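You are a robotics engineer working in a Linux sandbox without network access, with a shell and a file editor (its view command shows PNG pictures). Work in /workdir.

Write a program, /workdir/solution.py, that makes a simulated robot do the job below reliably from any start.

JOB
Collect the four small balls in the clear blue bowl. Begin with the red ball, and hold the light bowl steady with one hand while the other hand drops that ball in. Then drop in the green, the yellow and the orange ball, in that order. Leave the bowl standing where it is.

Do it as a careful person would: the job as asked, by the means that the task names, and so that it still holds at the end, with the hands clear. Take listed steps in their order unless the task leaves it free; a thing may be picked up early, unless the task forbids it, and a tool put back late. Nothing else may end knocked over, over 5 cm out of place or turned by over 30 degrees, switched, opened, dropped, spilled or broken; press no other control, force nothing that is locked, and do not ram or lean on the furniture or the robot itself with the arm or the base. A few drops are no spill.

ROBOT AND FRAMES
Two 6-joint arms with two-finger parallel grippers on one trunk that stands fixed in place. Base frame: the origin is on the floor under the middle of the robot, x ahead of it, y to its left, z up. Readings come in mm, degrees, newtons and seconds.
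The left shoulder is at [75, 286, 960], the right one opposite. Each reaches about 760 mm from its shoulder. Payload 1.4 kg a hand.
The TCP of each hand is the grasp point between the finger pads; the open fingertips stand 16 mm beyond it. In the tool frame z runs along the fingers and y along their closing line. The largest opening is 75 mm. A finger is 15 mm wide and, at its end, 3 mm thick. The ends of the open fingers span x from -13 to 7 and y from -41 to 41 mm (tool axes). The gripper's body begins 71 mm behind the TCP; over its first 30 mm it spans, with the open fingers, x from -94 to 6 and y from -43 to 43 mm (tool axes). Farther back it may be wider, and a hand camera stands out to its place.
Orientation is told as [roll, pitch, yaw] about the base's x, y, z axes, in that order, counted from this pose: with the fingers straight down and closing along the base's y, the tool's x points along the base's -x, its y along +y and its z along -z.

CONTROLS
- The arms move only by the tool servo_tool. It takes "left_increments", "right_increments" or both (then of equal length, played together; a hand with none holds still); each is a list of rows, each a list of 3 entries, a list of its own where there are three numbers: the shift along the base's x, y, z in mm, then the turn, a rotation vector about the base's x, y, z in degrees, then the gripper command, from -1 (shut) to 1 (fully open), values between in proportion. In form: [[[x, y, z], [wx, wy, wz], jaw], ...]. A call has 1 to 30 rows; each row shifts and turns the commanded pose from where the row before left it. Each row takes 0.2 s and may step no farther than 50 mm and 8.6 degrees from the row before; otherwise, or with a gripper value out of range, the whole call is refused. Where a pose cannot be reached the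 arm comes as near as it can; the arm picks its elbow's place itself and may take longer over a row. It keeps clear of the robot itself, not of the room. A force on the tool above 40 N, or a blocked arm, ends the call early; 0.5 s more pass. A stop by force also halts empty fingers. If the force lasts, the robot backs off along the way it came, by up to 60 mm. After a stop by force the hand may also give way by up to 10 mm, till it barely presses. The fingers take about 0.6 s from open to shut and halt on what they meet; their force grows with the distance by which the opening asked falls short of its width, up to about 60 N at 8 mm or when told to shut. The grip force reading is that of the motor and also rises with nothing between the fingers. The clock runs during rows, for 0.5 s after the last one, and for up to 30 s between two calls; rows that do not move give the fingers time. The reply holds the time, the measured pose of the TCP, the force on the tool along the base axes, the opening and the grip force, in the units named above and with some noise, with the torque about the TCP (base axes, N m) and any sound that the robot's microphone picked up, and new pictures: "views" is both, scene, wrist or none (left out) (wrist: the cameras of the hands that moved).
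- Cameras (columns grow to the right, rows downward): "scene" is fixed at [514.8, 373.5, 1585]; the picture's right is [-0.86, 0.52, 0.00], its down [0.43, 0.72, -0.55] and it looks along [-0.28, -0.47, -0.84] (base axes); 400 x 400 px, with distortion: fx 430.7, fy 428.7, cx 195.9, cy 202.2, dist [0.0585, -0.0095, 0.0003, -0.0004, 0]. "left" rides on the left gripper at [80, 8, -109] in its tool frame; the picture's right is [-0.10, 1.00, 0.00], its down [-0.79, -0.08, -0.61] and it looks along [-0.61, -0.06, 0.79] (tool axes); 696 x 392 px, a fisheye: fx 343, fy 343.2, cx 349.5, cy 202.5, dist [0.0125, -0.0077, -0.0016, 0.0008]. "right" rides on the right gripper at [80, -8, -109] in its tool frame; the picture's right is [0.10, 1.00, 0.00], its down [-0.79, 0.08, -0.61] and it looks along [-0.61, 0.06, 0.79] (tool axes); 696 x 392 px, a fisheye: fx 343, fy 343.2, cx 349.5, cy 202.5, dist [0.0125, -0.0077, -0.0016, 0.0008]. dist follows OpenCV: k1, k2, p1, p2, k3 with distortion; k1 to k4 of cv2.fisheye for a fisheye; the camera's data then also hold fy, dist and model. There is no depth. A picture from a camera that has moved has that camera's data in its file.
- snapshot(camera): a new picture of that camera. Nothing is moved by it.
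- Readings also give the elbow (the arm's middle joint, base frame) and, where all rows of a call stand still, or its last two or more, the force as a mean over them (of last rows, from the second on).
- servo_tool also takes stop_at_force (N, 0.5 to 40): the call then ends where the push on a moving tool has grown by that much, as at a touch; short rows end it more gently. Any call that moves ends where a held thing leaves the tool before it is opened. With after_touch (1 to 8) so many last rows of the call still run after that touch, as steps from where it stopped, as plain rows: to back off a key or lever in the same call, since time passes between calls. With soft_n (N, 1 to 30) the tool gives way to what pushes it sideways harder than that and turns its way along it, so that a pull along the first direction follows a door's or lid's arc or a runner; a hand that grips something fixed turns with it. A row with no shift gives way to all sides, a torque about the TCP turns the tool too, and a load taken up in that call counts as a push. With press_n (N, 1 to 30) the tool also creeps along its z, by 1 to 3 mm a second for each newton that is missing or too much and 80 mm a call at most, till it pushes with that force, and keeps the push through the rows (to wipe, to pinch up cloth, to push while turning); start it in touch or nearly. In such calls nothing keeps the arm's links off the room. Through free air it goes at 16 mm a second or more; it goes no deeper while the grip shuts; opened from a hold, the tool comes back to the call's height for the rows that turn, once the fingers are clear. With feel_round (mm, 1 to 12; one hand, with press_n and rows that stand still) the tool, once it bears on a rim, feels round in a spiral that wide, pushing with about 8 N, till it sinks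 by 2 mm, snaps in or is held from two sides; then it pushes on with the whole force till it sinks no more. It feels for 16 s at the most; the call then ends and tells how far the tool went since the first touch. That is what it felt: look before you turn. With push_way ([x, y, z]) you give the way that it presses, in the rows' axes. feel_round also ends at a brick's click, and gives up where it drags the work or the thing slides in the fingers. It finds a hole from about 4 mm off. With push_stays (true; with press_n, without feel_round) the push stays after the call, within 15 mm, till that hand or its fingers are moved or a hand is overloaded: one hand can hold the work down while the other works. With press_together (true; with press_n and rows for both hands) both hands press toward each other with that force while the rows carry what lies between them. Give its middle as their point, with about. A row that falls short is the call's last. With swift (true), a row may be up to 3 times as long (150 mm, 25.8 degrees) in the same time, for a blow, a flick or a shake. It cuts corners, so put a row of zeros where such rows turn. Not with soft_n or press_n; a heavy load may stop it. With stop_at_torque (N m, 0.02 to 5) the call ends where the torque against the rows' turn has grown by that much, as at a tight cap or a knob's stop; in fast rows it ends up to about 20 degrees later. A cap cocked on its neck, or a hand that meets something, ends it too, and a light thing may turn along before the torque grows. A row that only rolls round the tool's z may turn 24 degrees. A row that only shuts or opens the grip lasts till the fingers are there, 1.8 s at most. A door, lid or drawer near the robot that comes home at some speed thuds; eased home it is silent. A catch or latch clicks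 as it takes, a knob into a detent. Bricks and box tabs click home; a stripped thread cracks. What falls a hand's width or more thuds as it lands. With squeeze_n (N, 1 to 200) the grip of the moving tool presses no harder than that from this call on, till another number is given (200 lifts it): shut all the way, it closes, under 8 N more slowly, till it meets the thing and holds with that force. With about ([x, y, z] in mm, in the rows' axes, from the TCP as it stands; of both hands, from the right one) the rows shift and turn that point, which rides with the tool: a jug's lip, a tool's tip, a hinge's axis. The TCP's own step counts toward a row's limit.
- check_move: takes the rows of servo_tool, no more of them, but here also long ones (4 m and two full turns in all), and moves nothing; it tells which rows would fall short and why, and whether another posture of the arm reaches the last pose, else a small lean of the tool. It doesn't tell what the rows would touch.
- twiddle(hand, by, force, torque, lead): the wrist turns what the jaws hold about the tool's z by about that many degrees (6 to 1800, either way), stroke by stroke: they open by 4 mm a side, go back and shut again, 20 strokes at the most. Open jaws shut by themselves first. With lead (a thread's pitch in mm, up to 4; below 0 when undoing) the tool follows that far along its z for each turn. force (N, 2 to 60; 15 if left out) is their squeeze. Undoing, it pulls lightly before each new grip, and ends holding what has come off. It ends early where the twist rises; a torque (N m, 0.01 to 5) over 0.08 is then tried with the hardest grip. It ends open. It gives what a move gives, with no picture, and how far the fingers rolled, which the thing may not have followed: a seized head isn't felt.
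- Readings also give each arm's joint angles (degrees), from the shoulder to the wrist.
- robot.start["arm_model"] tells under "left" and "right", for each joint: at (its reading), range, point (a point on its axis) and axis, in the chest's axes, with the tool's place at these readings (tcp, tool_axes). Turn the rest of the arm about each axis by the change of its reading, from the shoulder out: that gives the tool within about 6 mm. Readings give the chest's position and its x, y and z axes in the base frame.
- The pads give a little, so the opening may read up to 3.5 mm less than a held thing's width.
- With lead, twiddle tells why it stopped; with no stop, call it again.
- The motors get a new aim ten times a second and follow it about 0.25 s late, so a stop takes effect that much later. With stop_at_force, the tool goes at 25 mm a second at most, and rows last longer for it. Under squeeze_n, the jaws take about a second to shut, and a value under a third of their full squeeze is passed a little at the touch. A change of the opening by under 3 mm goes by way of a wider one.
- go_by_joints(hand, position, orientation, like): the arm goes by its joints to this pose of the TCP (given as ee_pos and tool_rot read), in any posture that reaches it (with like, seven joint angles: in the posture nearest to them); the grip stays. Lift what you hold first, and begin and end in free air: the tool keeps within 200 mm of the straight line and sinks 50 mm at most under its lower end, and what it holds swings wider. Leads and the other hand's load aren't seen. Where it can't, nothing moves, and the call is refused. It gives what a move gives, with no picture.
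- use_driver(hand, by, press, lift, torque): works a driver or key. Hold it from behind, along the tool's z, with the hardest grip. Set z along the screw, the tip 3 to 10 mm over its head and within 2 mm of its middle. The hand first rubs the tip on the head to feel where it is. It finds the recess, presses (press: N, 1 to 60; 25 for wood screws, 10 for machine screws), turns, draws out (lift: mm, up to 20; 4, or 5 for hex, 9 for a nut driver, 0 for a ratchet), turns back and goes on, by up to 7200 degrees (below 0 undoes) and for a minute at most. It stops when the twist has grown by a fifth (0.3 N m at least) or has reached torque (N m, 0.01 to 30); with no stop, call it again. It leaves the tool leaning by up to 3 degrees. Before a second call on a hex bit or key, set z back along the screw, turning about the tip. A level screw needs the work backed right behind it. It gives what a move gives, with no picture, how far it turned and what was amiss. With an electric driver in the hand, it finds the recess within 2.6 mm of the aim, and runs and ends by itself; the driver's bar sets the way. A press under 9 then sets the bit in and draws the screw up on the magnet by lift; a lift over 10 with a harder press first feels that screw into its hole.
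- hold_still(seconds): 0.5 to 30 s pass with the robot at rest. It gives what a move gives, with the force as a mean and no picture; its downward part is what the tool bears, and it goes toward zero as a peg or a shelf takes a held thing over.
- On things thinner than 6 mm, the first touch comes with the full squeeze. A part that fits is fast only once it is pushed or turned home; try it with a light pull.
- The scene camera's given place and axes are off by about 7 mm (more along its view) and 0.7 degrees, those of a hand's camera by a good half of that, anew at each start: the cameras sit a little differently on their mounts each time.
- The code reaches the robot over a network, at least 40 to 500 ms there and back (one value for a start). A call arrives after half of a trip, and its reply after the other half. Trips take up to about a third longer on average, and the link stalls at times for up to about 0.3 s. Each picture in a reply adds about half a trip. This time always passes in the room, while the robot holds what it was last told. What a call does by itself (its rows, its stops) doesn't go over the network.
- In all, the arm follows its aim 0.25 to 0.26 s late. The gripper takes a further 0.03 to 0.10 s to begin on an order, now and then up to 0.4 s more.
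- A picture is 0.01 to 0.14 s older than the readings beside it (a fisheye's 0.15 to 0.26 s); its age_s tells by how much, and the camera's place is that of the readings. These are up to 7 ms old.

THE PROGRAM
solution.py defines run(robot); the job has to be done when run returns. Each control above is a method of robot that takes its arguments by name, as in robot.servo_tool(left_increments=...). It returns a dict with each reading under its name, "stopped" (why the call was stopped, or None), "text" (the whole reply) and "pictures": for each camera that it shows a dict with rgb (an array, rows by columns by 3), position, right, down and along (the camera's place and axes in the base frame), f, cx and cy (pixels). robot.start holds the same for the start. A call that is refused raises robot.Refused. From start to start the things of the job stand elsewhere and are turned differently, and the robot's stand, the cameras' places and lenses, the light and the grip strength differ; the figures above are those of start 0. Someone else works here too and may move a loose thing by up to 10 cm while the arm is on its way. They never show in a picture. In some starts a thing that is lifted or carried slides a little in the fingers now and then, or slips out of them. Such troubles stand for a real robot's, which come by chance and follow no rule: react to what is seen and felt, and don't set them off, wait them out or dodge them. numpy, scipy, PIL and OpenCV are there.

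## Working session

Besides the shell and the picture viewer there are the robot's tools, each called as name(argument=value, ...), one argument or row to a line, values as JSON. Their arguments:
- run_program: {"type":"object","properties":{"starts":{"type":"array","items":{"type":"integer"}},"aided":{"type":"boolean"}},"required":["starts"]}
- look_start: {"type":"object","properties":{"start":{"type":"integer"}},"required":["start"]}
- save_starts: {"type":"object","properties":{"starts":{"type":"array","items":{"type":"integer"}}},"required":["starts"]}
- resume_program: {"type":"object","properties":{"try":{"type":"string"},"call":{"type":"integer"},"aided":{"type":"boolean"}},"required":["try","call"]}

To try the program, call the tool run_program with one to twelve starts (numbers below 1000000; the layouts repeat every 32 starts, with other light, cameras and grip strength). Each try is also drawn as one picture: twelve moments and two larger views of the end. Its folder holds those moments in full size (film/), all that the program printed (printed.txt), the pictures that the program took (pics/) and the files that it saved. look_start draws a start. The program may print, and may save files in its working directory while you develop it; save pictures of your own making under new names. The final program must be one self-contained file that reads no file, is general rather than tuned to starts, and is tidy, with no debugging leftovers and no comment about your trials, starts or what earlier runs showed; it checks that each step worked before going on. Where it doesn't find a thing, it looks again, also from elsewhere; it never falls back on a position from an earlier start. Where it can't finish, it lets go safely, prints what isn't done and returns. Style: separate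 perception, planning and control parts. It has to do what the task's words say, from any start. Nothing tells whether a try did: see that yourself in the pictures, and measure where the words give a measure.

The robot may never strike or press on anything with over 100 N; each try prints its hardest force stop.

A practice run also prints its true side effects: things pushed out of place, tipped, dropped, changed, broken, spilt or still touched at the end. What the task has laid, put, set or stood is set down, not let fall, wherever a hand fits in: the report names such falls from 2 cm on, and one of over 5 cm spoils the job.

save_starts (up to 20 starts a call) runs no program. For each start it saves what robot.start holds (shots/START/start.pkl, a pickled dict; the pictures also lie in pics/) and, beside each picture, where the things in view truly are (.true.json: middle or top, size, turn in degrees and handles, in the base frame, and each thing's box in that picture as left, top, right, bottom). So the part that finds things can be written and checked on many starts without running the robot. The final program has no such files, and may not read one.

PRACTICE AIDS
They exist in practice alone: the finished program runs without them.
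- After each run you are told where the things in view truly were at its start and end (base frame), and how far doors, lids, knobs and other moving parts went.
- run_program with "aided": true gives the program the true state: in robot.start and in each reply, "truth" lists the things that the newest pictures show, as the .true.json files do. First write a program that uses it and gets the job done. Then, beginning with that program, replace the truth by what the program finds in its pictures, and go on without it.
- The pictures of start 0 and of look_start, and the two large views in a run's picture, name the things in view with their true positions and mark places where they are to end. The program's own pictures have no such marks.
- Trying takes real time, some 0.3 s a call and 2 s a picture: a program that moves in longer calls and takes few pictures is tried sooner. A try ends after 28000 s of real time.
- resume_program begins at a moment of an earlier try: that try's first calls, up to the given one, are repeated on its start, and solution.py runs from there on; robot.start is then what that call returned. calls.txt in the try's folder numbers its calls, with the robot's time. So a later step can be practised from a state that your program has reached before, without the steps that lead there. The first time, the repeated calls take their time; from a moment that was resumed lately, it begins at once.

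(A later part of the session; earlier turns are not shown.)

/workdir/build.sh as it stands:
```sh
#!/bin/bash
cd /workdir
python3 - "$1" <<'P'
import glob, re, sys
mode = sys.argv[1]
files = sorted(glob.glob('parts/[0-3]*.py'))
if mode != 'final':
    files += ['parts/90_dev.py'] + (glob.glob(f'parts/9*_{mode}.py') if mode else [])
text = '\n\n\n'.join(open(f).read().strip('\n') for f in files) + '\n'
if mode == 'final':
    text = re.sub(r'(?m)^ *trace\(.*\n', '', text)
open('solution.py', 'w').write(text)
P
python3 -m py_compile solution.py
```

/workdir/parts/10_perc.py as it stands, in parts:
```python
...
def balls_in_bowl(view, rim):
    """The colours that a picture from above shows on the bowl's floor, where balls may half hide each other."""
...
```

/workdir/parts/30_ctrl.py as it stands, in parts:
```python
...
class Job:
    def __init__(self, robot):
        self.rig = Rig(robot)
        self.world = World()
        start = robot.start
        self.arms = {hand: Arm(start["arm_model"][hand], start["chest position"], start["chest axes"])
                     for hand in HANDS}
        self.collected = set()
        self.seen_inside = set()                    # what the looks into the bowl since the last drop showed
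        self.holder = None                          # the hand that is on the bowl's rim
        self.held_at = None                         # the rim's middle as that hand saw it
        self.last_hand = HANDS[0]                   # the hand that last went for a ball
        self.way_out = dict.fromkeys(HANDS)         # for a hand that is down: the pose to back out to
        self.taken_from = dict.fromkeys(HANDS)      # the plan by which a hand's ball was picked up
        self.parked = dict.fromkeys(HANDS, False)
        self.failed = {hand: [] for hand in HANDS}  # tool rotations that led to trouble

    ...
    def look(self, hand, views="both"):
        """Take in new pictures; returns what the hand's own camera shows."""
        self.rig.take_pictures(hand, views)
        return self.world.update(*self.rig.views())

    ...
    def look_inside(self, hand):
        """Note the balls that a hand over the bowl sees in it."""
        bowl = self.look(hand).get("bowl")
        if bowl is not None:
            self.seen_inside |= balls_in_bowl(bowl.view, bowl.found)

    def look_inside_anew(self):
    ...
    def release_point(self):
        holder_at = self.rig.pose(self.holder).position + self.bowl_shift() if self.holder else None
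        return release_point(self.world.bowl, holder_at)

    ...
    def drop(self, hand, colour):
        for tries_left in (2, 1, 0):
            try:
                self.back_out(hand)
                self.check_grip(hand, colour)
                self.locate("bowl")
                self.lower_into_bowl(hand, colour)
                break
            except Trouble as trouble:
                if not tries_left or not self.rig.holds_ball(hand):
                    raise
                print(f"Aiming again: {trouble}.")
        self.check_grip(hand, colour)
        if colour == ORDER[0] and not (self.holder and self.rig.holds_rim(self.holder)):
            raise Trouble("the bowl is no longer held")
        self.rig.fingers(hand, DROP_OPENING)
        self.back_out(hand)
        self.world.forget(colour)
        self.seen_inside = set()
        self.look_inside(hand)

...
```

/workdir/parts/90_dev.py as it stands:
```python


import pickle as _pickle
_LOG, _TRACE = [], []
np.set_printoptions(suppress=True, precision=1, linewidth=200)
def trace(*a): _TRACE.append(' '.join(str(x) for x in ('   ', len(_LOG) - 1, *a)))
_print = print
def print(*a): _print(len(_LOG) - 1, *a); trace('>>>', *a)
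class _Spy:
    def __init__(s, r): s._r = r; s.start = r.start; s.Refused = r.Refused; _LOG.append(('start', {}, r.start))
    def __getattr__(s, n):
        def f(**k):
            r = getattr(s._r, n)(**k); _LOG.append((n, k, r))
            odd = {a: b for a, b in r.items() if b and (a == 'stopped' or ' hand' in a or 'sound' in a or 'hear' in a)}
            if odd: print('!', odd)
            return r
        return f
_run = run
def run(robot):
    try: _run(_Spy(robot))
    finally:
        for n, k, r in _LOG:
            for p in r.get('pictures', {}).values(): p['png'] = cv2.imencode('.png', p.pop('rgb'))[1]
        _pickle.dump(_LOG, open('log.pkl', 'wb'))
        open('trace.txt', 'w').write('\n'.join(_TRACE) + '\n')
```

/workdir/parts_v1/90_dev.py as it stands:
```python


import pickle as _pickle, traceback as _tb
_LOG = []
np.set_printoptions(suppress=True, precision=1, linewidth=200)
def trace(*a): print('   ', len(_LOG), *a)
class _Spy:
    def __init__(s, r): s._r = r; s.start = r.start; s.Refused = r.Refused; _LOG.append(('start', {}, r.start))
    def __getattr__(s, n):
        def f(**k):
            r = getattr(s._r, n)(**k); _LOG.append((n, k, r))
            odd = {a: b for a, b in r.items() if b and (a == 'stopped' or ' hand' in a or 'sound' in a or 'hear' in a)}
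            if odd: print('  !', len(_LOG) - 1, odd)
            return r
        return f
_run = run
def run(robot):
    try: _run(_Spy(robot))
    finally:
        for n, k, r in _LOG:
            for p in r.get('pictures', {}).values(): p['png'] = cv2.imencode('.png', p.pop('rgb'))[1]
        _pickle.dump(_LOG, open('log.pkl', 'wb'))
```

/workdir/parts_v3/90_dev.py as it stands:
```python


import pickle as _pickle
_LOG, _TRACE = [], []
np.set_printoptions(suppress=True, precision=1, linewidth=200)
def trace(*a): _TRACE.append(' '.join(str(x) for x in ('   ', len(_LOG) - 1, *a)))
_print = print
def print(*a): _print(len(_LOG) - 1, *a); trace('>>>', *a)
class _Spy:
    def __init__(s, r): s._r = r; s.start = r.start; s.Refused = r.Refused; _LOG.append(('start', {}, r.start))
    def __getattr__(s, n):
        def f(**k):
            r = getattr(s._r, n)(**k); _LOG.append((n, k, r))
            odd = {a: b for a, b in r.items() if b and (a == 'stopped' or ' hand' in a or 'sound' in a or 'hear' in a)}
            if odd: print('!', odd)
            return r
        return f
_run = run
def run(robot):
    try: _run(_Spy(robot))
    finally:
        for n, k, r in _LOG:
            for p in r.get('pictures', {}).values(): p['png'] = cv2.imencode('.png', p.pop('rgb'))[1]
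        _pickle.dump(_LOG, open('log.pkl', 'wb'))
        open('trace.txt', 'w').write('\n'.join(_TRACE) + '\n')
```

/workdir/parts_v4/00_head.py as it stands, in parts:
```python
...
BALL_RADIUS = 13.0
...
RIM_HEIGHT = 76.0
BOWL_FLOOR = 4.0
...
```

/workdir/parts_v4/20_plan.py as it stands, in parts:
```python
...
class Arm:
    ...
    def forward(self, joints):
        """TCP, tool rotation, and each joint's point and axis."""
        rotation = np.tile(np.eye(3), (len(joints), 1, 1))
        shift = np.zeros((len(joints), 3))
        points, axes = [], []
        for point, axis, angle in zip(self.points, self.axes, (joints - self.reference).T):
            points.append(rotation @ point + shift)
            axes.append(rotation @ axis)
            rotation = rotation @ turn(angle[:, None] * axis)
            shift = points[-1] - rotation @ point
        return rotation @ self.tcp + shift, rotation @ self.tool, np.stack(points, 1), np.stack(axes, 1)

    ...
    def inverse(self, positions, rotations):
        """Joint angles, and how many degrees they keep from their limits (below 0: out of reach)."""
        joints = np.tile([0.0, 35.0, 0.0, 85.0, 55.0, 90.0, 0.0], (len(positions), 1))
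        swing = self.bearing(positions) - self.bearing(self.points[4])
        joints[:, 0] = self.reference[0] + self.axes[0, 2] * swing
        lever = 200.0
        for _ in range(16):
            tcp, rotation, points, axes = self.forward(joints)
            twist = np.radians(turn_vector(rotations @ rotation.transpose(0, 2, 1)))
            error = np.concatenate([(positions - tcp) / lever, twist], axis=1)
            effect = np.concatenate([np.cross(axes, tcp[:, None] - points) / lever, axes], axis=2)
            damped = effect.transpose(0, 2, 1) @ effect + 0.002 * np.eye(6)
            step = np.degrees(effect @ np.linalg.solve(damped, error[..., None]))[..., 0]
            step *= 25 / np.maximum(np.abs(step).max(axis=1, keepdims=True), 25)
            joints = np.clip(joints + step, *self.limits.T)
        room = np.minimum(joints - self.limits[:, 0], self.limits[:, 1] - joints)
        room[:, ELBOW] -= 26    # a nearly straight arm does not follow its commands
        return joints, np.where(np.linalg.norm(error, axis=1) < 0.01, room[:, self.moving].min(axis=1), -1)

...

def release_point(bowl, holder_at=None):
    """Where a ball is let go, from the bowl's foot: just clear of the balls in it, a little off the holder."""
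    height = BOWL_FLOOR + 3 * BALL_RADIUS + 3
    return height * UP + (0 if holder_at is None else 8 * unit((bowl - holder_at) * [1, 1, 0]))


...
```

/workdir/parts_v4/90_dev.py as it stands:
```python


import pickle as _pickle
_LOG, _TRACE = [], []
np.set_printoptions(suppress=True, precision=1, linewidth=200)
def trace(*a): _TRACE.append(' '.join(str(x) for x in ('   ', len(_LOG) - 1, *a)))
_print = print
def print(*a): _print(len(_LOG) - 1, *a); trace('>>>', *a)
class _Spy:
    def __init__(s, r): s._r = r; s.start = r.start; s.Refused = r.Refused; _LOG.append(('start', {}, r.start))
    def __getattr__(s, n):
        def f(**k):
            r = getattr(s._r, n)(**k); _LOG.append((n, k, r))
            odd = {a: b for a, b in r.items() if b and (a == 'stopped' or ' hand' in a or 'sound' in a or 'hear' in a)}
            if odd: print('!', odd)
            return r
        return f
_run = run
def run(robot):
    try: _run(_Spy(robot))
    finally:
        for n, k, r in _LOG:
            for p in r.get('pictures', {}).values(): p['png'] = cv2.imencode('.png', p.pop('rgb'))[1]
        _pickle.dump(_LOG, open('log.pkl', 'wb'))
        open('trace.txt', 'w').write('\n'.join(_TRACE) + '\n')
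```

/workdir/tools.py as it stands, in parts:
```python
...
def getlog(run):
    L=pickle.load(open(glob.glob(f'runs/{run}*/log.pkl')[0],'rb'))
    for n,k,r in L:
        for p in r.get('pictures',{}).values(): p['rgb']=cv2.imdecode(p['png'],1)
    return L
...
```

```bash
cd /workdir && python3 - <<'E'
def sub(path, old, new):
    s=open(path).read(); assert s.count(old)==1,(path,old,s.count(old)); open(path,'w').write(s.replace(old,new))
p='parts/20_plan.py'
sub(p,'''def release_point(bowl, holder_at=None):
    """Where a ball is let go, from the bowl's foot: just clear of the balls in it, a little off the holder."""
    height = BOWL_FLOOR + 3 * BALL_RADIUS + 3
''','''def release_point(bowl, holder_at=None, pile=0.0):
    """Where a ball is let go, from the bowl's foot: just clear of the pile in it, a little off the holder."""
    height = np.clip(pile, BOWL_FLOOR + 2 * BALL_RADIUS, BOWL_FLOOR + 4 * BALL_RADIUS) + BALL_RADIUS + 3
''')
p='parts/30_ctrl.py'
sub(p,'''        self.holder = None                          # the hand''','''        self.pile = 0.0                             # how high over the table the balls in the bowl reach
        self.holder = None                          # the hand''')
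sub(p,'''        """Note the balls that a hand over the bowl sees in it."""
        bowl = self.look(hand).get("bowl")
        if bowl is not None:
            self.seen_inside |= balls_in_bowl(bowl.view, bowl.found)
''','''        """Note the balls that a hand over the bowl sees in it, and how high they lie."""
        seen = self.look(hand)
        if "bowl" in seen:
            rim = seen["bowl"].found
            self.seen_inside |= balls_in_bowl(seen["bowl"].view, rim)
            tops = [seen[colour].place[2] + BALL_RADIUS for colour in self.seen_inside & seen.keys()]
            if tops:
                self.pile = max(tops) - rim.centre[2] + RIM_HEIGHT
            trace("inside", self.seen_inside, round(self.pile))
''')
sub(p,'return release_point(self.world.bowl, holder_at)','return release_point(self.world.bowl, holder_at, self.pile)')
sub(p,'''                print(f"Aiming again: {trouble}.")
''','''                print(f"Aiming again: {trouble}.")
                self.look(hand)
''')
E
./build.sh move; grep -n "def drop(" -A24 parts/30_ctrl.py
```

```text
387:    def drop(self, hand, colour):
388-        for tries_left in (2, 1, 0):
389-            try:
390-                self.back_out(hand)
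391-                self.check_grip(hand, colour)
392-                self.locate("bowl")
393-                self.lower_into_bowl(hand, colour)
394-                break
395-            except Trouble as trouble:
396-                if not tries_left or not self.rig.holds_ball(hand):
397-                    raise
398-                print(f"Aiming again: {trouble}.")
399-                self.look(hand)
400-        self.check_grip(hand, colour)
401-        if colour == ORDER[0] and not (self.holder and self.rig.holds_rim(self.holder)):
402-            raise Trouble("the bowl is no longer held")
403-        self.rig.fingers(hand, DROP_OPENING)
404-        self.back_out(hand)
405-        self.world.forget(colour)
406-        self.seen_inside = set()
407-        self.look_inside(hand)
408-
409-    def set_down(self, hand):
410-        """Put a ball that is still in the hand back where it lay."""
411-        if not self.rig.holds_ball(hand):
```

run_program(
  starts=[11,7,43,75],
  aided=true,
)

```text
start 11: the program ran to its end; ended at 300 s after 135 calls; force stops 0; side effects: none; picture: runs/022_start11/film.png
truly, at the start (base frame, mm): ball middle [456.0, -274.0, 753.0], turned 29.0 degrees; bowl middle [342.0, 32.0, 778.0], turned 79.0 degrees; ball middle [472.0, 4.0, 753.0], turned -31.0 degrees; ball middle [370.0, -190.0, 753.0], turned -126.0 degrees; ball middle [503.0, 185.0, 753.0], turned 120.0 degrees
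truly, at the end (base frame, mm): ball middle [331.0, 15.0, 757.0], turned 162.0 degrees; bowl middle [340.0, 29.0, 778.0], turned 80.0 degrees; ball middle [325.0, 45.0, 757.0], turned -167.0 degrees; ball middle [309.0, 26.0, 767.0], turned -94.0 degrees; ball middle [350.0, 53.0, 757.0], turned -125.0 degrees; ball tray middle [625.0, -535.0, 753.0], turned -90.0 degrees
6 Trying again: the bowl is not where it was.
47 Trying again: the green ball does not show under the hand.
63 Aiming again: the bowl does not show under the hand.
80 Trying again: the yellow ball is not where it was.
95 Aiming again: the bowl is not where it was.
109 Trying again: the orange ball is not where it was.
124 Aiming again: the bowl is not where it was.
135 All four balls are in the bowl.

start 7: the program ran to its end; ended at 216 s after 114 calls; force stops 0; side effects: none; picture: runs/022_start7/film.png
truly, at the start (base frame, mm): ball middle [392.0, 85.0, 753.0], turned -55.0 degrees; bowl middle [231.0, 202.0, 778.0], turned 100.0 degrees; ball middle [83.0, 499.0, 753.0], turned 84.0 degrees; ball middle [320.0, 94.0, 753.0], turned 135.0 degrees; ball middle [247.0, 398.0, 753.0], turned -48.0 degrees
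truly, at the end (base frame, mm): ball middle [241.0, 176.0, 757.0], turned 55.0 degrees; bowl middle [230.0, 199.0, 778.0], turned 101.0 degrees; ball middle [224.0, 223.0, 757.0], turned 106.0 degrees; ball middle [204.0, 200.0, 757.0], turned 136.0 degrees; ball middle [242.0, 203.0, 757.0], turned -109.0 degrees; plastic table sheet middle [548.0, 477.0, 741.0], its own corners [[33.0, 686.0, 740.0], [768.0, -53.0, 740.0], [1084.0, 265.0, 740.0], [473.0, 878.0, 740.0]], 100% lying open
4 Trying again: neither hand can hold the bowl while the other fetches the red ball.
44 Trying again: the green ball is not where it was.
59 Aiming again: the bowl is not where it was.
90 Trying again: no hand can get at the orange ball.
103 Aiming again: the left hand cannot get into the bowl.
114 All four balls are in the bowl.

start 43: the program ran to its end; ended at 263 s after 120 calls; force stops 0; side effects: none; picture: runs/022_start43/film.png
truly, at the start (base frame, mm): ball middle [456.0, -274.0, 753.0], turned 29.0 degrees; bowl middle [342.0, 32.0, 778.0], turned 79.0 degrees; ball middle [472.0, 4.0, 753.0], turned -31.0 degrees; ball middle [370.0, -190.0, 753.0], turned -126.0 degrees; ball middle [503.0, 185.0, 753.0], turned 120.0 degrees
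truly, at the end (base frame, mm): ball middle [359.0, 8.0, 757.0], turned 16.0 degrees; bowl middle [342.0, 29.0, 778.0], turned 80.0 degrees; ball middle [339.0, 54.0, 757.0], turned -59.0 degrees; ball middle [327.0, 7.0, 757.0], turned -23.0 degrees; ball middle [342.0, 28.0, 763.0], turned 126.0 degrees; ball tray middle [625.0, -535.0, 753.0], turned -90.0 degrees
6 Trying again: the bowl is not where it was.
45 Trying again: the green ball is not where it was.
81 Aiming again: the bowl does not show under the hand.
120 All four balls are in the bowl.

start 75: the program ran to its end; ended at 252 s after 129 calls; force stops 0; side effects: none; picture: runs/022_start75/film.png
truly, at the start (base frame, mm): ball middle [456.0, -274.0, 753.0], turned 29.0 degrees; bowl middle [342.0, 32.0, 778.0], turned 79.0 degrees; ball middle [472.0, 4.0, 753.0], turned -31.0 degrees; ball middle [370.0, -190.0, 753.0], turned -126.0 degrees; ball middle [503.0, 185.0, 753.0], turned 120.0 degrees
truly, at the end (base frame, mm): ball middle [357.0, 10.0, 757.0], turned -129.0 degrees; bowl middle [339.0, 29.0, 778.0], turned 79.0 degrees; ball middle [333.0, 54.0, 757.0], turned -162.0 degrees; ball middle [320.0, 13.0, 757.0], turned -97.0 degrees; ball middle [340.0, 29.0, 763.0], turned 43.0 degrees; ball tray middle [625.0, -535.0, 753.0], turned -90.0 degrees
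truly, parts that move: laptop power button slides from 0 (shut) to 1 (open) mm: -0 at the start, -0 to -0 on the way, -0 at the end; laptop enter key slides from 0 (shut) to 2 (open) mm: -0 at the start, -0 to -0 on the way, -0 at the end
6 Trying again: the bowl is not where it was.
74 Trying again: the yellow ball is not where it was.
89 Aiming again: the bowl is not where it was.
103 Trying again: the orange ball does not show under the hand.
118 Aiming again: the bowl does not show under the hand.
129 All four balls are in the bowl.
```

```bash
cd /workdir && for d in runs/022_*; do echo $d; grep -E ' inside | drop ' $d/trace.txt; done; python3 - <<'E'
from tools import *
import re
for s in (11,7,43,75):
    L=getlog(f'022_start{s}/..'.replace('/..','')) if False else getlog(f'022_start{s}')
    for l in open(f'runs/022_start{s}/trace.txt'):
        if ' inside ' in l:
            i=int(l.split()[0]); t=L[i][2]['truth']; b=[x['centre'] for x in t if x['name']=='bowl'][0]
            print(s,i,l.split()[-1],'true top',max(x['centre'][2] for x in t if x['name']=='ball' and np.hypot(x['centre'][0]-b[0],x['centre'][1]-b[1])<50)+13-740)
E
```

```text
runs/022_start11
    38 right drop [1.1 2.2 1.2] [-2.2 -2.2 -0.9]
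    41 inside {'red'} 32
    74 left drop [-0.3  0.6  0.9] [-1.4  1.1 -0.1]
    77 inside {'red', 'green'} 32
    102 right drop [-1.5 -3.6 -9.5] [-0.8 -1.6 -0.2]
    106 inside {'yellow', 'red'} 54
    131 left drop [ 0.   2.1 -7.3] [-0.9  1.2  0. ]
    134 inside {'yellow', 'orange', 'red', 'green'} 42
runs/022_start43
    36 right drop [0.  1.4 2.3] [-2.6 -0.8 -0.6]
    39 inside {'red'} 31
    65 right drop [1.3 0.3 0.9] [-2.7 -1.9 -0.6]
    68 inside {'red', 'green'} 31
    94 right drop [-0.1 -0.1 -2. ] [-2.1 -1.  -0.4]
    97 inside {'yellow', 'red', 'green'} 30
    115 left drop [-2.3  2.7 -8.4] [-1.   1.7 -0.7]
    119 inside {'orange', 'yellow', 'red', 'green'} 37
runs/022_start7
    34 right drop [ 1.8 -0.  -8. ] [ 0.3 -0.9 -0.9]
    38 inside {'red'} 31
    66 left drop [-0.   0.1  0.7] [2.2 0.6 0.1]
    69 inside {'green', 'red'} 31
    86 left drop [-0.7 -0.3  0.1] [ 2.9 -0.3  0.3]
    89 inside {'green', 'red', 'yellow'} 34
    110 left drop [-1.2  0.  -0.2] [2.4 0.  0.7]
    113 inside {'green', 'orange', 'red', 'yellow'} 34
runs/022_start75
    38 right drop [-1.4 -0.8  0.1] [-1.5 -2.4 -1.1]
    41 inside {'red'} 32
    43 inside {'red'} 30
    45 inside {'red'} 32
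    47 inside {'red'} 32
    68 left drop [-1.3  1.4 -1.1] [-1.3  1.3 -0.3]
    71 inside {'green', 'red'} 31
    96 right drop [-1.4 -2.9 -9.4] [-1.2 -1.5 -0.7]
    100 inside {'green', 'red', 'yellow'} 32
    125 left drop [-1.2  0.  -0.8] [-1.7  1.3 -0.2]
    128 inside {'orange', 'green', 'red', 'yellow'} 36
11 41 32 true top 31.0
11 77 32 true top 30.0
11 106 54 true top 52.0
11 134 42 true top 40.0
7 38 31 true top 31.0
7 69 31 true top 30.0
7 89 34 true top 30.0
7 113 34 true top 30.0
43 39 31 true top 31.0
43 68 31 true top 30.0
43 97 30 true top 30.0
43 119 37 true top 36.0
75 41 32 true top 30.0
75 43 30 true top 30.0
75 45 32 true top 30.0
75 47 32 true top 30.0
75 71 31 true top 30.0
75 100 32 true top 30.0
75 128 36 true top 36.0
```

```bash
cd /workdir && sed -i 's/^SEED, P_WHEN = .*/SEED, P_WHEN = 2, [0.25, 0.5, 0.15, 0.1]/' parts/91_slip.py && ./build.sh slip && tail -3 solution.py
```

```text
SEED, P_WHEN = 2, [0.25, 0.5, 0.15, 0.1]
_run2 = _run
def _run(robot): _run2(_Slipper(robot))
```

run_program(
  starts=[45,46,50,52,53,55,56,57,60,62,70,79],
  aided=true,
)

```text
start 45: the program ran to its end; ended at 333 s after 175 calls; force stops 0; side effects: none; picture: runs/023_start45/film.png
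truly, at the start (base frame, mm): ball middle [486.0, -180.0, 753.0], turned 58.0 degrees; bowl middle [379.0, 27.0, 778.0], turned -15.0 degrees; ball middle [403.0, 301.0, 753.0], turned -113.0 degrees; ball middle [482.0, -289.0, 753.0], turned 147.0 degrees; ball middle [351.0, 205.0, 753.0], turned 28.0 degrees
truly, at the end (base frame, mm): ball middle [405.0, 24.0, 758.0], turned 106.0 degrees; bowl middle [379.0, 25.0, 778.0], turned -14.0 degrees; ball middle [354.0, 31.0, 757.0], turned -45.0 degrees; ball middle [382.0, 0.0, 757.0], turned 110.0 degrees; ball middle [379.0, 26.0, 763.0], turned -12.0 degrees; ball tray middle [625.0, -435.0, 753.0], turned -90.0 degrees
27 ! {'heard': 'thud'}
29 Trying again: the right hand was stopped: injected slip.
69 ! {'heard': 'thud'}
71 Trying again: the left hand was stopped: injected slip.
111 Trying again: the right hand was stopped: injected slip.
148 ! {'heard': 'thud'}
150 Trying again: the left hand was stopped: injected slip.
175 All four balls are in the bowl.

start 46: the program ran to its end; ended at 263 s after 142 calls; force stops 0; side effects: none; picture: runs/023_start46/film.png
truly, at the start (base frame, mm): ball middle [485.0, -192.0, 753.0], turned 15.0 degrees; bowl middle [390.0, -15.0, 778.0], turned 32.0 degrees; ball middle [379.0, 194.0, 753.0], turned -59.0 degrees; ball middle [369.0, -146.0, 753.0], turned -18.0 degrees; ball middle [292.0, 287.0, 753.0], turned -168.0 degrees; ball tray middle [575.0, -485.0, 753.0], turned -90.0 degrees
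truly, at the end (base frame, mm): ball middle [404.0, -34.0, 757.0], turned 10.0 degrees; bowl middle [387.0, -15.0, 778.0], turned 30.0 degrees; ball middle [375.0, -36.0, 757.0], turned -93.0 degrees; ball middle [410.0, -8.0, 757.0], turned -7.0 degrees; ball middle [380.0, 0.0, 757.0], turned 169.0 degrees; ball tray middle [575.0, -485.0, 753.0], turned -90.0 degrees
27 ! {'heard': 'thud'}
29 Trying again: the right hand was stopped: injected slip.
69 ! {'heard': 'thud'}
71 Trying again: the left hand was stopped: injected slip.
114 Trying again: the right hand was stopped: injected slip.
142 All four balls are in the bowl.

start 50: the program ran to its end; ended at 338 s after 159 calls; force stops 0; side effects: none; picture: runs/023_start50/film.png
truly, at the start (base frame, mm): ball middle [486.0, -195.0, 753.0], turned 88.0 degrees; bowl middle [356.0, 51.0, 778.0], turned -161.0 degrees; ball middle [472.0, 84.0, 753.0], turned -104.0 degrees; ball middle [309.0, -134.0, 753.0], turned 119.0 degrees; ball middle [388.0, 394.0, 753.0], turned 115.0 degrees; ball tray middle [625.0, -435.0, 753.0], turned -90.0 degrees
truly, at the end (base frame, mm): ball middle [365.0, 66.0, 757.0], turned 68.0 degrees; bowl middle [350.0, 47.0, 778.0], turned -162.0 degrees; ball middle [325.0, 41.0, 757.0], turned -166.0 degrees; ball middle [373.0, 37.0, 757.0], turned 122.0 degrees; ball middle [339.0, 69.0, 757.0], turned -36.0 degrees; ball tray middle [625.0, -435.0, 753.0], turned -90.0 degrees
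27 ! {'heard': 'thud'}
29 Trying again: the right hand was stopped: injected slip.
70 ! {'heard': 'thud'}
72 Trying again: the left hand was stopped: injected slip.
109 ! {'heard': 'thud'}
111 Trying again: the right hand was stopped: injected slip.
150 ! {'heard': 'thud'}
152 Trying again: the left hand was stopped: injected slip.
159 All four balls are in the bowl.

start 52: the program ran to its end; ended at 326 s after 176 calls; force stops 0; side effects: none; picture: runs/023_start52/film.png
truly, at the start (base frame, mm): ball middle [521.0, -235.0, 753.0], turned 166.0 degrees; bowl middle [395.0, -75.0, 778.0], turned -77.0 degrees; ball middle [507.0, 134.0, 753.0], turned -125.0 degrees; ball middle [422.0, -245.0, 753.0], turned -25.0 degrees; ball middle [395.0, 186.0, 753.0], turned -102.0 degrees
truly, at the end (base frame, mm): ball middle [401.0, -53.0, 757.0], turned 66.0 degrees; bowl middle [396.0, -79.0, 778.0], turned -75.0 degrees; ball middle [391.0, -104.0, 757.0], turned -177.0 degrees; ball middle [370.0, -79.0, 757.0], turned 101.0 degrees; ball middle [396.0, -79.0, 761.0], turned 123.0 degrees; ball tray middle [675.0, -485.0, 753.0], turned -90.0 degrees
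29 Trying again: the right hand was stopped: injected slip.
71 ! {'heard': 'thud'}
73 Trying again: the left hand was stopped: injected slip.
110 ! {'heard': 'thud'}
112 Trying again: the right hand was stopped: injected slip.
149 ! {'heard': 'thud'}
151 Trying again: the left hand was stopped: injected slip.
176 All four balls are in the bowl.

start 53: the program ran to its end; ended at 240 s after 127 calls; force stops 0; side effects: none; picture: runs/023_start53/film.png
truly, at the start (base frame, mm): ball middle [403.0, -201.0, 753.0], turned 24.0 degrees; bowl middle [337.0, -79.0, 778.0], turned 2.0 degrees; ball middle [302.0, 127.0, 753.0], turned 83.0 degrees; ball middle [284.0, -246.0, 753.0], turned 115.0 degrees; ball middle [476.0, 102.0, 753.0], turned 68.0 degrees; ball tray middle [575.0, -535.0, 753.0], turned -90.0 degrees
truly, at the end (base frame, mm): ball middle [317.0, -104.0, 757.0], turned 177.0 degrees; bowl middle [333.0, -83.0, 778.0], turned -2.0 degrees; ball middle [347.0, -104.0, 757.0], turned -167.0 degrees; ball middle [325.0, -59.0, 757.0], turned -68.0 degrees; ball middle [345.0, -77.0, 757.0], turned 167.0 degrees; ball tray middle [575.0, -535.0, 753.0], turned -90.0 degrees
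27 ! {'heard': 'thud'}
29 Trying again: the right hand was stopped: injected slip.
71 ! {'heard': 'thud'}
73 Trying again: the left hand was stopped: injected slip.
119 Trying again: the left hand was stopped: injected slip.
127 All four balls are in the bowl.

start 55: the program ran to its end; ended at 216 s after 110 calls; force stops 0; side effects: none; picture: runs/023_start55/film.png
truly, at the start (base frame, mm): ball middle [510.0, -147.0, 753.0], turned -138.0 degrees; bowl middle [348.0, 23.0, 778.0], turned 106.0 degrees; ball middle [451.0, 140.0, 753.0], turned 25.0 degrees; ball middle [451.0, -180.0, 753.0], turned -20.0 degrees; ball middle [338.0, 268.0, 753.0], turned -110.0 degrees; ball tray middle [625.0, -485.0, 753.0], turned -90.0 degrees
truly, at the end (base frame, mm): ball middle [356.0, -3.0, 757.0], turned -154.0 degrees; bowl middle [347.0, 22.0, 778.0], turned 106.0 degrees; ball middle [367.0, 37.0, 757.0], turned -28.0 degrees; ball middle [330.0, 41.0, 757.0], turned 102.0 degrees; ball middle [346.0, 21.0, 764.0], turned -162.0 degrees; ball tray middle [625.0, -485.0, 753.0], turned -90.0 degrees
33 Trying again: the right hand was stopped: injected slip.
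82 Trying again: the right hand was stopped: injected slip.
110 All four balls are in the bowl.

start 56: the program ran to its end; ended at 382 s after 176 calls; force stops 0; side effects: none; picture: runs/023_start56/film.png
truly, at the start (base frame, mm): ball middle [401.0, -203.0, 753.0], turned 97.0 degrees; bowl middle [386.0, 24.0, 778.0], turned -58.0 degrees; ball middle [521.0, 77.0, 753.0], turned -71.0 degrees; ball middle [529.0, -247.0, 753.0], turned 63.0 degrees; ball middle [507.0, 214.0, 753.0], turned 31.0 degrees
truly, at the end (base frame, mm): ball middle [391.0, -2.0, 757.0], turned 106.0 degrees; bowl middle [384.0, 22.0, 778.0], turned -59.0 degrees; ball middle [382.0, 48.0, 757.0], turned 52.0 degrees; ball middle [363.0, 9.0, 757.0], turned 70.0 degrees; ball middle [388.0, 23.0, 763.0], turned 30.0 degrees; ball tray middle [625.0, -535.0, 753.0], turned -90.0 degrees
27 ! {'heard': 'thud'}
29 Trying again: the right hand was stopped: injected slip.
70 Trying again: the left hand was stopped: injected slip.
107 ! {'heard': 'thud'}
109 Trying again: the right hand was stopped: injected slip.
151 Trying again: the left hand was stopped: injected slip.
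176 All four balls are in the bowl.

start 57: the program ran to its end; ended at 404 s after 171 calls; force stops 0; side effects: none; picture: runs/023_start57/film.png
truly, at the start (base frame, mm): ball middle [503.0, -210.0, 753.0], turned -53.0 degrees; bowl middle [398.0, 14.0, 778.0], turned 118.0 degrees; ball middle [513.0, 260.0, 753.0], turned -52.0 degrees; ball middle [451.0, -217.0, 753.0], turned -102.0 degrees; ball middle [408.0, 225.0, 753.0], turned -92.0 degrees; ball tray middle [625.0, -485.0, 753.0], turned -90.0 degrees
truly, at the end (base frame, mm): ball middle [409.0, -8.0, 757.0], turned -88.0 degrees; bowl middle [396.0, 15.0, 778.0], turned 118.0 degrees; ball middle [394.0, 40.0, 757.0], turned 78.0 degrees; ball middle [379.0, -5.0, 757.0], turned -20.0 degrees; ball middle [396.0, 15.0, 763.0], turned -117.0 degrees; ball tray middle [625.0, -485.0, 753.0], turned -90.0 degrees
28 Trying again: the right hand was stopped: injected slip.
69 Trying again: the left hand was stopped: injected slip.
106 ! {'heard': 'thud'}
108 Trying again: the right hand was stopped: injected slip.
146 Trying again: the left hand was stopped: injected slip.
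171 All four balls are in the bowl.

start 60: the program ran to its end; ended at 416 s after 173 calls; force stops 0; side effects: none; picture: runs/023_start60/film.png
truly, at the start (base frame, mm): ball middle [524.0, -261.0, 753.0], turned 38.0 degrees; bowl middle [409.0, 95.0, 778.0], turned -23.0 degrees; ball middle [433.0, 228.0, 753.0], turned -126.0 degrees; ball middle [426.0, -261.0, 753.0], turned 37.0 degrees; ball middle [445.0, 317.0, 753.0], turned 116.0 degrees
truly, at the end (base frame, mm): ball middle [428.0, 82.0, 757.0], turned 50.0 degrees; bowl middle [407.0, 96.0, 778.0], turned -24.0 degrees; ball middle [383.0, 106.0, 757.0], turned -22.0 degrees; ball middle [424.0, 115.0, 757.0], turned -151.0 degrees; ball middle [394.0, 75.0, 757.0], turned -158.0 degrees; ball tray middle [625.0, -535.0, 753.0], turned -90.0 degrees
27 ! {'heard': 'thud'}
29 Trying again: the right hand was stopped: injected slip.
70 Trying again: the left hand was stopped: injected slip.
107 ! {'heard': 'thud'}
109 Trying again: the right hand was stopped: injected slip.
146 ! {'heard': 'thud'}
148 Trying again: the left hand was stopped: injected slip.
173 All four balls are in the bowl.

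start 62: the program ran to its end; ended at 274 s after 140 calls; force stops 0; side effects: none; picture: runs/023_start62/film.png
truly, at the start (base frame, mm): ball middle [428.0, -148.0, 753.0], turned 70.0 degrees; bowl middle [424.0, -14.0, 778.0], turned 103.0 degrees; ball middle [498.0, 234.0, 753.0], turned -4.0 degrees; ball middle [504.0, -210.0, 753.0], turned 17.0 degrees; ball middle [471.0, 160.0, 753.0], turned -2.0 degrees
truly, at the end (base frame, mm): ball middle [401.0, -5.0, 757.0], turned 61.0 degrees; bowl middle [423.0, -17.0, 778.0], turned 101.0 degrees; ball middle [430.0, 6.0, 757.0], turned -51.0 degrees; ball middle [404.0, -33.0, 757.0], turned 145.0 degrees; ball middle [430.0, -21.0, 757.0], turned -126.0 degrees; ball tray middle [675.0, -435.0, 753.0], turned -90.0 degrees
29 Trying again: the right hand was stopped: injected slip.
71 ! {'heard': 'thud'}
73 Trying again: the left hand was stopped: injected slip.
112 Trying again: the right hand was stopped: injected slip.
140 All four balls are in the bowl.

start 70: the program ran to its end; ended at 284 s after 146 calls; force stops 0; side effects: none; picture: runs/023_start70/film.png
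truly, at the start (base frame, mm): ball middle [588.0, -178.0, 753.0], turned -21.0 degrees; bowl middle [378.0, -32.0, 778.0], turned -29.0 degrees; ball middle [416.0, 195.0, 753.0], turned 147.0 degrees; ball middle [617.0, -283.0, 753.0], turned 107.0 degrees; ball middle [476.0, 110.0, 753.0], turned 82.0 degrees
truly, at the end (base frame, mm): ball middle [391.0, -56.0, 757.0], turned -37.0 degrees; bowl middle [378.0, -34.0, 778.0], turned -29.0 degrees; ball middle [369.0, -10.0, 757.0], turned -66.0 degrees; ball middle [354.0, -43.0, 757.0], turned 16.0 degrees; ball middle [397.0, -30.0, 757.0], turned 136.0 degrees
truly, parts that move: laptop enter key slides from 0 (shut) to 2 (open) mm: -0 at the start, -0 to -0 on the way, -0 at the end; laptop power button slides from 0 (shut) to 1 (open) mm: -0 at the start, -0 to -0 on the way, -0 at the end
33 Trying again: the right hand was stopped: injected slip.
80 ! {'heard': 'thud'}
82 Trying again: the right hand was stopped: injected slip.
121 Trying again: the left hand was stopped: injected slip.
146 All four balls are in the bowl.

start 79: the program ran to its end; ended at 369 s after 161 calls; force stops 0; side effects: none; picture: runs/023_start79/film.png
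truly, at the start (base frame, mm): ball middle [488.0, -235.0, 753.0], turned 21.0 degrees; bowl middle [507.0, -15.0, 778.0], turned 40.0 degrees; ball middle [554.0, 158.0, 753.0], turned 90.0 degrees; ball middle [514.0, -293.0, 753.0], turned -43.0 degrees; ball middle [380.0, 179.0, 753.0], turned -69.0 degrees
truly, at the end (base frame, mm): ball middle [498.0, 3.0, 757.0], turned -37.0 degrees; bowl middle [507.0, -20.0, 778.0], turned 41.0 degrees; ball middle [513.0, -43.0, 757.0], turned -109.0 degrees; ball middle [487.0, -21.0, 757.0], turned 154.0 degrees; ball middle [521.0, -18.0, 757.0], turned -119.0 degrees
27 ! {'heard': 'thud'}
29 Trying again: the right hand was stopped: injected slip.
69 ! {'heard': 'thud'}
71 Trying again: the left hand was stopped: injected slip.
112 Trying again: the right hand was stopped: injected slip.
153 Trying again: the left hand was stopped: injected slip.
161 All four balls are in the bowl.
```

```bash
cd /workdir && cp -r parts parts_v5 && ./build.sh final && wc -l solution.py && awk 'length>120{print FILENAME": "FNR": "length}' solution.py; grep -n -E 'trace|pickle|open\(|truth|_LOG|start [0-9]|debug|TODO' solution.py; python3 - <<'E'
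import ast,collections,re
src=open('solution.py').read(); t=ast.parse(src)
words=collections.Counter(re.findall(r'[A-Za-z_]\w*',src))
names=set()
for n in ast.walk(t):
    if isinstance(n,(ast.FunctionDef,ast.ClassDef)): names.add(n.name)
    if isinstance(n,ast.Name) and isinstance(n.ctx,ast.Store): names.add(n.id)
    if isinstance(n,ast.Attribute) and isinstance(n.ctx,ast.Store): names.add(n.attr)
    if isinstance(n,ast.alias): names.add(n.asname or n.name)
    if isinstance(n,ast.arg): names.add(n.arg)
print('used once:',sorted(n for n in names if words[n]<2))
for f in ast.walk(t):
    if isinstance(f,ast.FunctionDef):
        st={n.id for n in ast.walk(f) if isinstance(n,ast.Name) and isinstance(n.ctx,ast.Store)}|{a.arg for a in f.args.args}
        ld={n.id for n in ast.walk(f) if isinstance(n,ast.Name) and isinstance(n.ctx,ast.Load)}
        u=st-ld-{'_','self'}
        if u: print(f.name,'unused',u)
E
sed -n '/^# Control/,$p' solution.py | sed -n '105,470p'
```

```text
1332 solution.py
used once: []
spheres unused {'axes'}
            hand_views[hand] = View(pictures[hand], shift), pose.position
        return View(pictures["scene"]) if "scene" in pictures else None, hand_views


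class Job:
    def __init__(self, robot):
        self.rig = Rig(robot)
        self.world = World()
        start = robot.start
        self.arms = {hand: Arm(start["arm_model"][hand], start["chest position"], start["chest axes"])
                     for hand in HANDS}
        self.collected = set()
        self.seen_inside = set()                    # what the looks into the bowl since the last drop showed
        self.pile = 0.0                             # how high over the table the balls in the bowl reach
        self.holder = None                          # the hand that is on the bowl's rim
        self.held_at = None                         # the rim's middle as that hand saw it
        self.last_hand = HANDS[0]                   # the hand that last went for a ball
        self.way_out = dict.fromkeys(HANDS)         # for a hand that is down: the pose to back out to
        self.taken_from = dict.fromkeys(HANDS)      # the plan by which a hand's ball was picked up
        self.parked = dict.fromkeys(HANDS, False)
        self.failed = {hand: [] for hand in HANDS}  # tool rotations that led to trouble

    # ---- looking ----

    def look(self, hand, views="both"):
        """Take in new pictures; returns what the hand's own camera shows."""
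        self.rig.take_pictures(hand, views)
        return self.world.update(*self.rig.views())

    def watch(self, hand, name):
        """Look for a thing from where the hand is, until it lies still; it is forgotten if it does not show."""
        last = None
        for _ in range(10):
            self.world.forget(name)
            self.look(hand)
            seen = self.world.known.get(name)
            if seen is None or (last is not None and level_distance(seen.place, last.place) < 2 + 0.1 * seen.spread):
                return
            last = seen

    def locate(self, name):
        """Find a thing whose place is not known: with the arms out of the way, then from over the table."""
        if name in self.world.known:
            return
        for hand in sorted(HANDS, key=lambda hand: hand == self.holder):
            self.park(hand)
            self.watch(hand, name)
            if name in self.world.known:
                return
        for hand in sorted(HANDS, key=lambda hand: hand != self.last_hand):
            for pose in search_poses(self.arms[hand], self.table()):
                with suppress(Trouble):
                    self.park(other(hand))
                    self.travel(hand, pose)
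                    self.watch(hand, name)
                if name in self.world.known:
                    return
        raise GiveUp(f"{title(name)} is nowhere to be seen")

    def look_inside(self, hand):
        """Note the balls that a hand over the bowl sees in it, and how high they lie."""
        seen = self.look(hand)
        if "bowl" in seen:
            rim = seen["bowl"].found
            self.seen_inside |= balls_in_bowl(seen["bowl"].view, rim)
            tops = [seen[colour].place[2] + BALL_RADIUS for colour in self.seen_inside & seen.keys()]
            if tops:
                self.pile = max(tops) - rim.centre[2] + RIM_HEIGHT

    def look_inside_anew(self):
        """Bring a hand over the bowl, turned differently from before, and look inside."""
        for hand in sorted(set(HANDS) - {self.holder}, key=lambda hand: self.reach(hand, self.world.bowl)):
            if other(hand) != self.holder:
                self.park(other(hand))
            plan = self.drop_plan(hand, None, np.zeros(3))
            if plan is not None:
                self.failed[hand].append(plan.pose.rotation)
                self.travel(hand, plan.hover)
                self.look_inside(hand)
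                return

    def shows_in_bowl(self, colour):
        """Whether the ball is seen in the bowl; balls hide each other, so it takes up to three more looks."""
        for _ in range(3):
            if colour not in self.seen_inside:
                with suppress(Trouble):
                    self.look_inside_anew()
        return colour in self.seen_inside

    # ---- moving ----

    def table(self):
        """The table's height; until it has been seen, the highest that fits under the robot's beam."""
        return BEAM[0, 2] if self.world.table is None else self.world.table

    def reach(self, hand, place):
        return level_distance(place, self.arms[hand].foot)

    def bowl_shift(self):
        return (self.world.bowl - self.held_at) * [1, 1, 0]

    def obstacles(self, hand, but=None):
        centres, radii = self.arms[other(hand)].spheres(self.rig.joints(other(hand))[None],
                                                        self.rig.opening(other(hand)))
        if other(hand) == self.holder:      # the arms' readings disagree; the holder is where the bowl is seen
            centres += self.bowl_shift()
        balls = [self.world.ball(colour) for colour in ORDER
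                 if colour != but and colour in self.world.known and colour not in self.collected]
        bowl = self.world.bowl if "bowl" in self.world.known else np.array([5000.0, 0.0, self.table()])
        return Obstacles(bowl, balls, (centres, radii))

    def move(self, hand, poses, speed, opening=None):
        """Follow the poses; a hand that is halted on the way gets a way out to the side."""
        try:
            self.rig.follow(hand, poses, speed, opening)
        except Trouble:
            self.way_out[hand] = plan_escape(self.arms[hand], self.obstacles(hand), self.rig.pose(hand),
                                             self.rig.opening(hand))
            raise

    def travel(self, hand, goal):
        """Go to a pose in free air; an empty hand opens, one that holds a ball goes slowly."""
        self.back_out(hand)
        carrying = self.rig.holds_ball(hand)
        path = plan_path(self.arms[hand], self.obstacles(hand), self.rig.pose(hand), goal,
                         self.rig.opening(hand) if carrying else FULL_OPENING)
        if path is None:
            raise Trouble(f"the {hand} hand has no free way")
        self.parked[hand] = False
        self.move(hand, path, *((CARRY_SPEED, None) if carrying else (TRAVEL_SPEED, FULL_OPENING)))

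    def back_out(self, hand):
        """Raise a hand that is down at a ball or the bowl; of all it grips it takes only a ball along."""
        if self.way_out[hand] is None:
            return
        if self.rig.asked_opening[hand] == 0 and not self.rig.holds_ball(hand):
            self.rig.fingers(hand, HOLD_OPENING)
        if hand == self.holder:
            self.holder = None
        self.move(hand, [self.way_out[hand].shifted(SAG * UP)], CARRY_SPEED)
        self.way_out[hand] = None

    def park(self, hand):
        if hand == self.holder:
            self.park(other(hand))
        if not self.parked[hand]:
            self.travel(hand, lookout(self.arms[hand], self.table()))
            self.parked[hand] = True

    def aim(self, hand, name, plan, leeway, views="wrist"):
        """The plan, set on its target as a new picture of the hand's camera shows that."""
        seen = self.look(hand, views).get(name)
        if seen is None:
            if name != "bowl" or self.holder is None:
                self.world.forget(name)
            raise Trouble(f"{title(name)} does not show under the hand")
        if max(level_distance(seen.place, plan.target), abs(seen.place[2] - plan.target[2])) > leeway:
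            raise Trouble(f"{title(name)} is not where it was")
        rotation = plan.pose.rotation
        if name == "bowl":
            rotation = turn(np.degrees(np.cross(plan.upright, seen.found.normal))) @ rotation
            plan = replace(plan, upright=seen.found.normal)
        return replace(plan, pose=Pose(seen.place - rotation @ plan.point, rotation))

    def descend(self, hand, name, plan, shares):
        """Go to the plan and down its approach in stages, aiming anew before each; returns it as last aimed."""
        self.travel(hand, plan.hover)
        aimed = plan
        for stage, share in enumerate(shares):
            aimed = self.aim(hand, name, aimed, *((20, "wrist") if stage else (40, "both")))
            if not still_good(self.arms[hand], self.obstacles(hand, but=name), plan, aimed):
                raise Trouble(f"{title(name)} is harder to get at than it seemed")
            if self.rig.asked_opening[hand] > plan.opening:
                self.rig.fingers(hand, plan.opening)
            self.way_out[hand] = aimed.hover
            self.rig.follow(hand, [aimed.pose.shifted(share * plan.approach)], NEAR_SPEED)
        return aimed

    def settle(self, hand, name, plan, tolerance):
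        """Correct the hand's place till it is within the tolerance; a short run-up frees joints that stick."""
        for slack in (1.0, 1.1, 1.25, 1.4, 1.5):
            plan = self.aim(hand, name, plan, 12)
            pose = self.rig.pose(hand)
            miss = plan.pose.position - pose.position
            if np.all(np.abs(miss @ pose.rotation) < slack * tolerance):
                self.way_out[hand] = plan.hover
                return plan
            goal = pose.shifted(0.7 * miss)
            self.rig.follow(hand, [goal.shifted(28 * unit(plan.approach)), goal], NEAR_SPEED)
        raise Trouble(f"the {hand} hand does not settle at {title(name)}")

    @contextmanager
    def trying(self, hand, plan):
        """Should what follows fail, later plans lean towards other ways of holding the hand."""
        try:
            yield
        except Trouble:
            self.failed[hand].append(plan.pose.rotation)
            raise

    # ---- choosing ----

    def release_point(self):
        holder_at = self.rig.pose(self.holder).position + self.bowl_shift() if self.holder else None
        return release_point(self.world.bowl, holder_at, self.pile)

    def fetch_plan(self, hand, colour):
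        """How a hand would fetch the ball from where it is, the other one holding the bowl or at rest."""
        obstacles = self.obstacles(hand, but=colour)
        if self.holder is None:
            idle = self.arms[other(hand)]
            obstacles.other_arm = idle.spheres_at(lookout(idle, self.table()), FULL_OPENING)
        return plan_fetch(self.arms[hand], obstacles, self.rig.pose(hand), self.world.ball(colour),
                          self.release_point(), self.failed[hand])

    def hold_plan(self, hand, colour):
        return plan_steadying(self.arms[hand], self.arms[other(hand)], self.obstacles(hand, but=colour),
                              self.world.ball(colour), self.failed[hand], self.failed[other(hand)])

    def drop_plan(self, hand, colour, grip):
        obstacles = self.obstacles(hand, but=colour)
        plans = plan_drops(self.arms[hand], obstacles, grip, self.release_point(), self.failed[hand])
        return first_with_way(self.arms[hand], obstacles, self.rig.pose(hand), plans, self.rig.opening(hand))

    @staticmethod
    def best_hand(plan_for, colour, hands=HANDS):
        plans = {hand: plan for hand in hands if (plan := plan_for(hand, colour))}
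        return min(plans.items(), key=lambda item: item[1].cost, default=(None, None))

    # ---- the steps ----

    def hold_bowl(self, colour):
        """Pinch the rim with the hand that leaves the other one free for this ball."""
        hand, plan = self.best_hand(self.hold_plan, colour)
        if plan is None:
            raise Trouble(f"neither hand can hold the bowl while the other fetches {title(colour)}")
        with self.trying(hand, plan):
            self.park(other(hand))
            plan = self.settle(hand, "bowl", self.descend(hand, "bowl", plan, (0.75, 0.37, 0)), RIM_TOLERANCE)
            self.rig.fingers(hand, 0, squeeze_n=RIM_SQUEEZE)
            self.held_at = self.aim(hand, "bowl", plan, 12).target
            if not self.rig.holds_rim(hand):
                raise Trouble("the rim is not between the fingers")
        self.holder = hand

    def pick(self, hand, colour, plan):
        with self.trying(hand, plan):
            plan = self.settle(hand, colour, self.descend(hand, colour, plan, (0.45, 0.13, 0)), BALL_TOLERANCE)
            self.taken_from[hand] = plan
            self.rig.fingers(hand, 0, squeeze_n=BALL_SQUEEZE)
            if not self.rig.holds_ball(hand):
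                raise Trouble(f"the fingers missed {title(colour)}")
        self.world.forget(colour)

    def check_grip(self, hand, colour):
        if not self.rig.holds_ball(hand):
            raise Trouble(f"{title(colour)} slipped out")

    def lower_into_bowl(self, hand, colour):
        plan = self.drop_plan(hand, colour, self.taken_from[hand].point)
        if plan is None:
            raise Trouble(f"the {hand} hand cannot get into the bowl")
        with self.trying(hand, plan):
            plan = self.descend(hand, "bowl", plan, (0.55, 0))
            seen = self.look(hand, "wrist").get("bowl")
            if seen and seen.found.outline > 0.55 and level_distance(seen.place, plan.target) > 20:
                raise Trouble("the bowl is not where it was")
            if self.rig.distance(hand, plan.pose) > 8:
                self.rig.follow(hand, [plan.pose], NEAR_SPEED)
            if self.rig.distance(hand, plan.pose) > 14:
                raise Trouble(f"the {hand} hand does not get down into the bowl")

    def drop(self, hand, colour):
        for tries_left in (2, 1, 0):
            try:
                self.back_out(hand)
                self.check_grip(hand, colour)
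                self.locate("bowl")
                self.lower_into_bowl(hand, colour)
                break
            except Trouble as trouble:
                if not tries_left or not self.rig.holds_ball(hand):
                    raise
                print(f"Aiming again: {trouble}.")
                self.look(hand)
        self.check_grip(hand, colour)
        if colour == ORDER[0] and not (self.holder and self.rig.holds_rim(self.holder)):
            raise Trouble("the bowl is no longer held")
        self.rig.fingers(hand, DROP_OPENING)
        self.back_out(hand)
        self.world.forget(colour)
        self.seen_inside = set()
        self.look_inside(hand)

    def set_down(self, hand):
        """Put a ball that is still in the hand back where it lay."""
        if not self.rig.holds_ball(hand):
            return
        plan = self.taken_from[hand]
        self.travel(hand, plan.hover)
        self.way_out[hand] = plan.hover
        self.rig.follow(hand, [plan.pose.shifted(0.2 * plan.approach)], NEAR_SPEED)
        self.rig.follow(hand, [plan.pose], NEAR_SPEED)
        self.rig.fingers(hand, PICK_OPENING)

    def free_hands(self):
        """Leave each hand empty and raised; a hold of the bowl stays unless it is lost or was in a ball's way."""
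        ball_not_let_in = any(self.rig.holds_ball(hand) for hand in HANDS)
        for hand in HANDS:
            if hand != self.holder:
                self.set_down(hand)
                self.back_out(hand)
        if self.holder and (ball_not_let_in or not self.rig.holds_rim(self.holder)):
            self.failed[self.holder].append(self.rig.pose(self.holder).rotation)
            self.park(self.holder)

    def bring_in(self, colour, afresh):
        """One attempt at getting a ball into the bowl."""
        self.free_hands()
        if afresh:
            self.watch(self.last_hand, colour)
        self.locate("bowl")
        self.locate(colour)
        if level_distance(self.world.ball(colour), self.world.bowl) < 50 and self.shows_in_bowl(colour):
            return
        if self.holder and colour != ORDER[0]:
            self.park(self.holder)
        if self.holder is None and colour == ORDER[0]:
            self.hold_bowl(colour)
        hand, plan = self.best_hand(self.fetch_plan, colour, [hand for hand in HANDS if hand != self.holder])
        if plan is None:
            for hand in HANDS:
                self.park(hand)
            raise Trouble(f"no hand can get at {title(colour)}")
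        self.last_hand = hand
        if self.holder is None:
            self.park(other(hand))
        self.pick(hand, colour, plan)
        self.drop(hand, colour)
        if not self.shows_in_bowl(colour):
            raise Trouble(f"{title(colour)} does not show in the bowl")

    def collect(self, colour, afresh=False):
        self.failed = {hand: [] for hand in HANDS}
        self.collected.discard(colour)
        for attempt in range(ATTEMPTS):
            try:
                self.bring_in(colour, afresh or attempt > 0)
            except Trouble as trouble:
                print(f"Trying again: {trouble}.")
            else:
                self.collected.add(colour)
                return
        raise GiveUp(f"{title(colour)} could not be brought in")

    def work(self):
        self.world.update(*self.rig.views())
        for hand in HANDS:
            with suppress(Trouble):
                self.park(hand)
                self.look(hand, "wrist")
        for colour in ORDER:
            self.collect(colour)
        for colour in ORDER:
            if not self.shows_in_bowl(colour):
                self.collect(colour, afresh=True)
```

```bash
cd /workdir && sed -i 's/        tcp, rotation, points, axes = self.forward(joints)\n        hand = hand_spheres/X/' parts/20_plan.py && python3 - <<'E'
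p='parts/20_plan.py'; s=open(p).read()
old="        tcp, rotation, points, axes = self.forward(joints)\n        hand = hand_spheres"
assert s.count(old)==1
open(p,'w').write(s.replace(old,old.replace('points, axes','points, _')))
import random
random.seed(5); lay=list(range(32)); random.shuffle(lay); lay+= [7,6,15,11]
print([32*random.randrange(10,31000)+l for l in lay])
E
./build.sh final && md5sum solution.py && tail -25 solution.py
```

```text
[167652, 799244, 836184, 75746, 145852, 648266, 647762, 466779, 133173, 138985, 2195, 914056, 5894, 219953, 811501, 226255, 174237, 915107, 174885, 303649, 329191, 208878, 565728, 919007, 711092, 656446, 215066, 190806, 987001, 724491, 206775, 937488, 402151, 313606, 22927, 379051]
7f2a9e292100eadf8a6daaab36392902  solution.py
        for colour in ORDER:
            self.collect(colour)
        for colour in ORDER:
            if not self.shows_in_bowl(colour):
                self.collect(colour, afresh=True)

    def withdraw(self):
        """Let go of everything and bring both arms to rest, as far as that can be done safely."""
        for step in 3 * (self.set_down, self.back_out, self.park):
            for hand in sorted(HANDS, key=lambda hand: hand == self.holder):
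                try:
                    step(hand)
                except Trouble as trouble:
                    print(f"While withdrawing: {trouble}.")


def run(robot):
    job = Job(robot)
    try:
        job.work()
    except GiveUp as reason:
        print(f"Stopping: {reason}.")
    job.withdraw()
    missing = [colour for colour in ORDER if colour not in job.collected]
    print(f"Not in the bowl: {', '.join(missing)}." if missing else "All four balls are in the bowl.")
```

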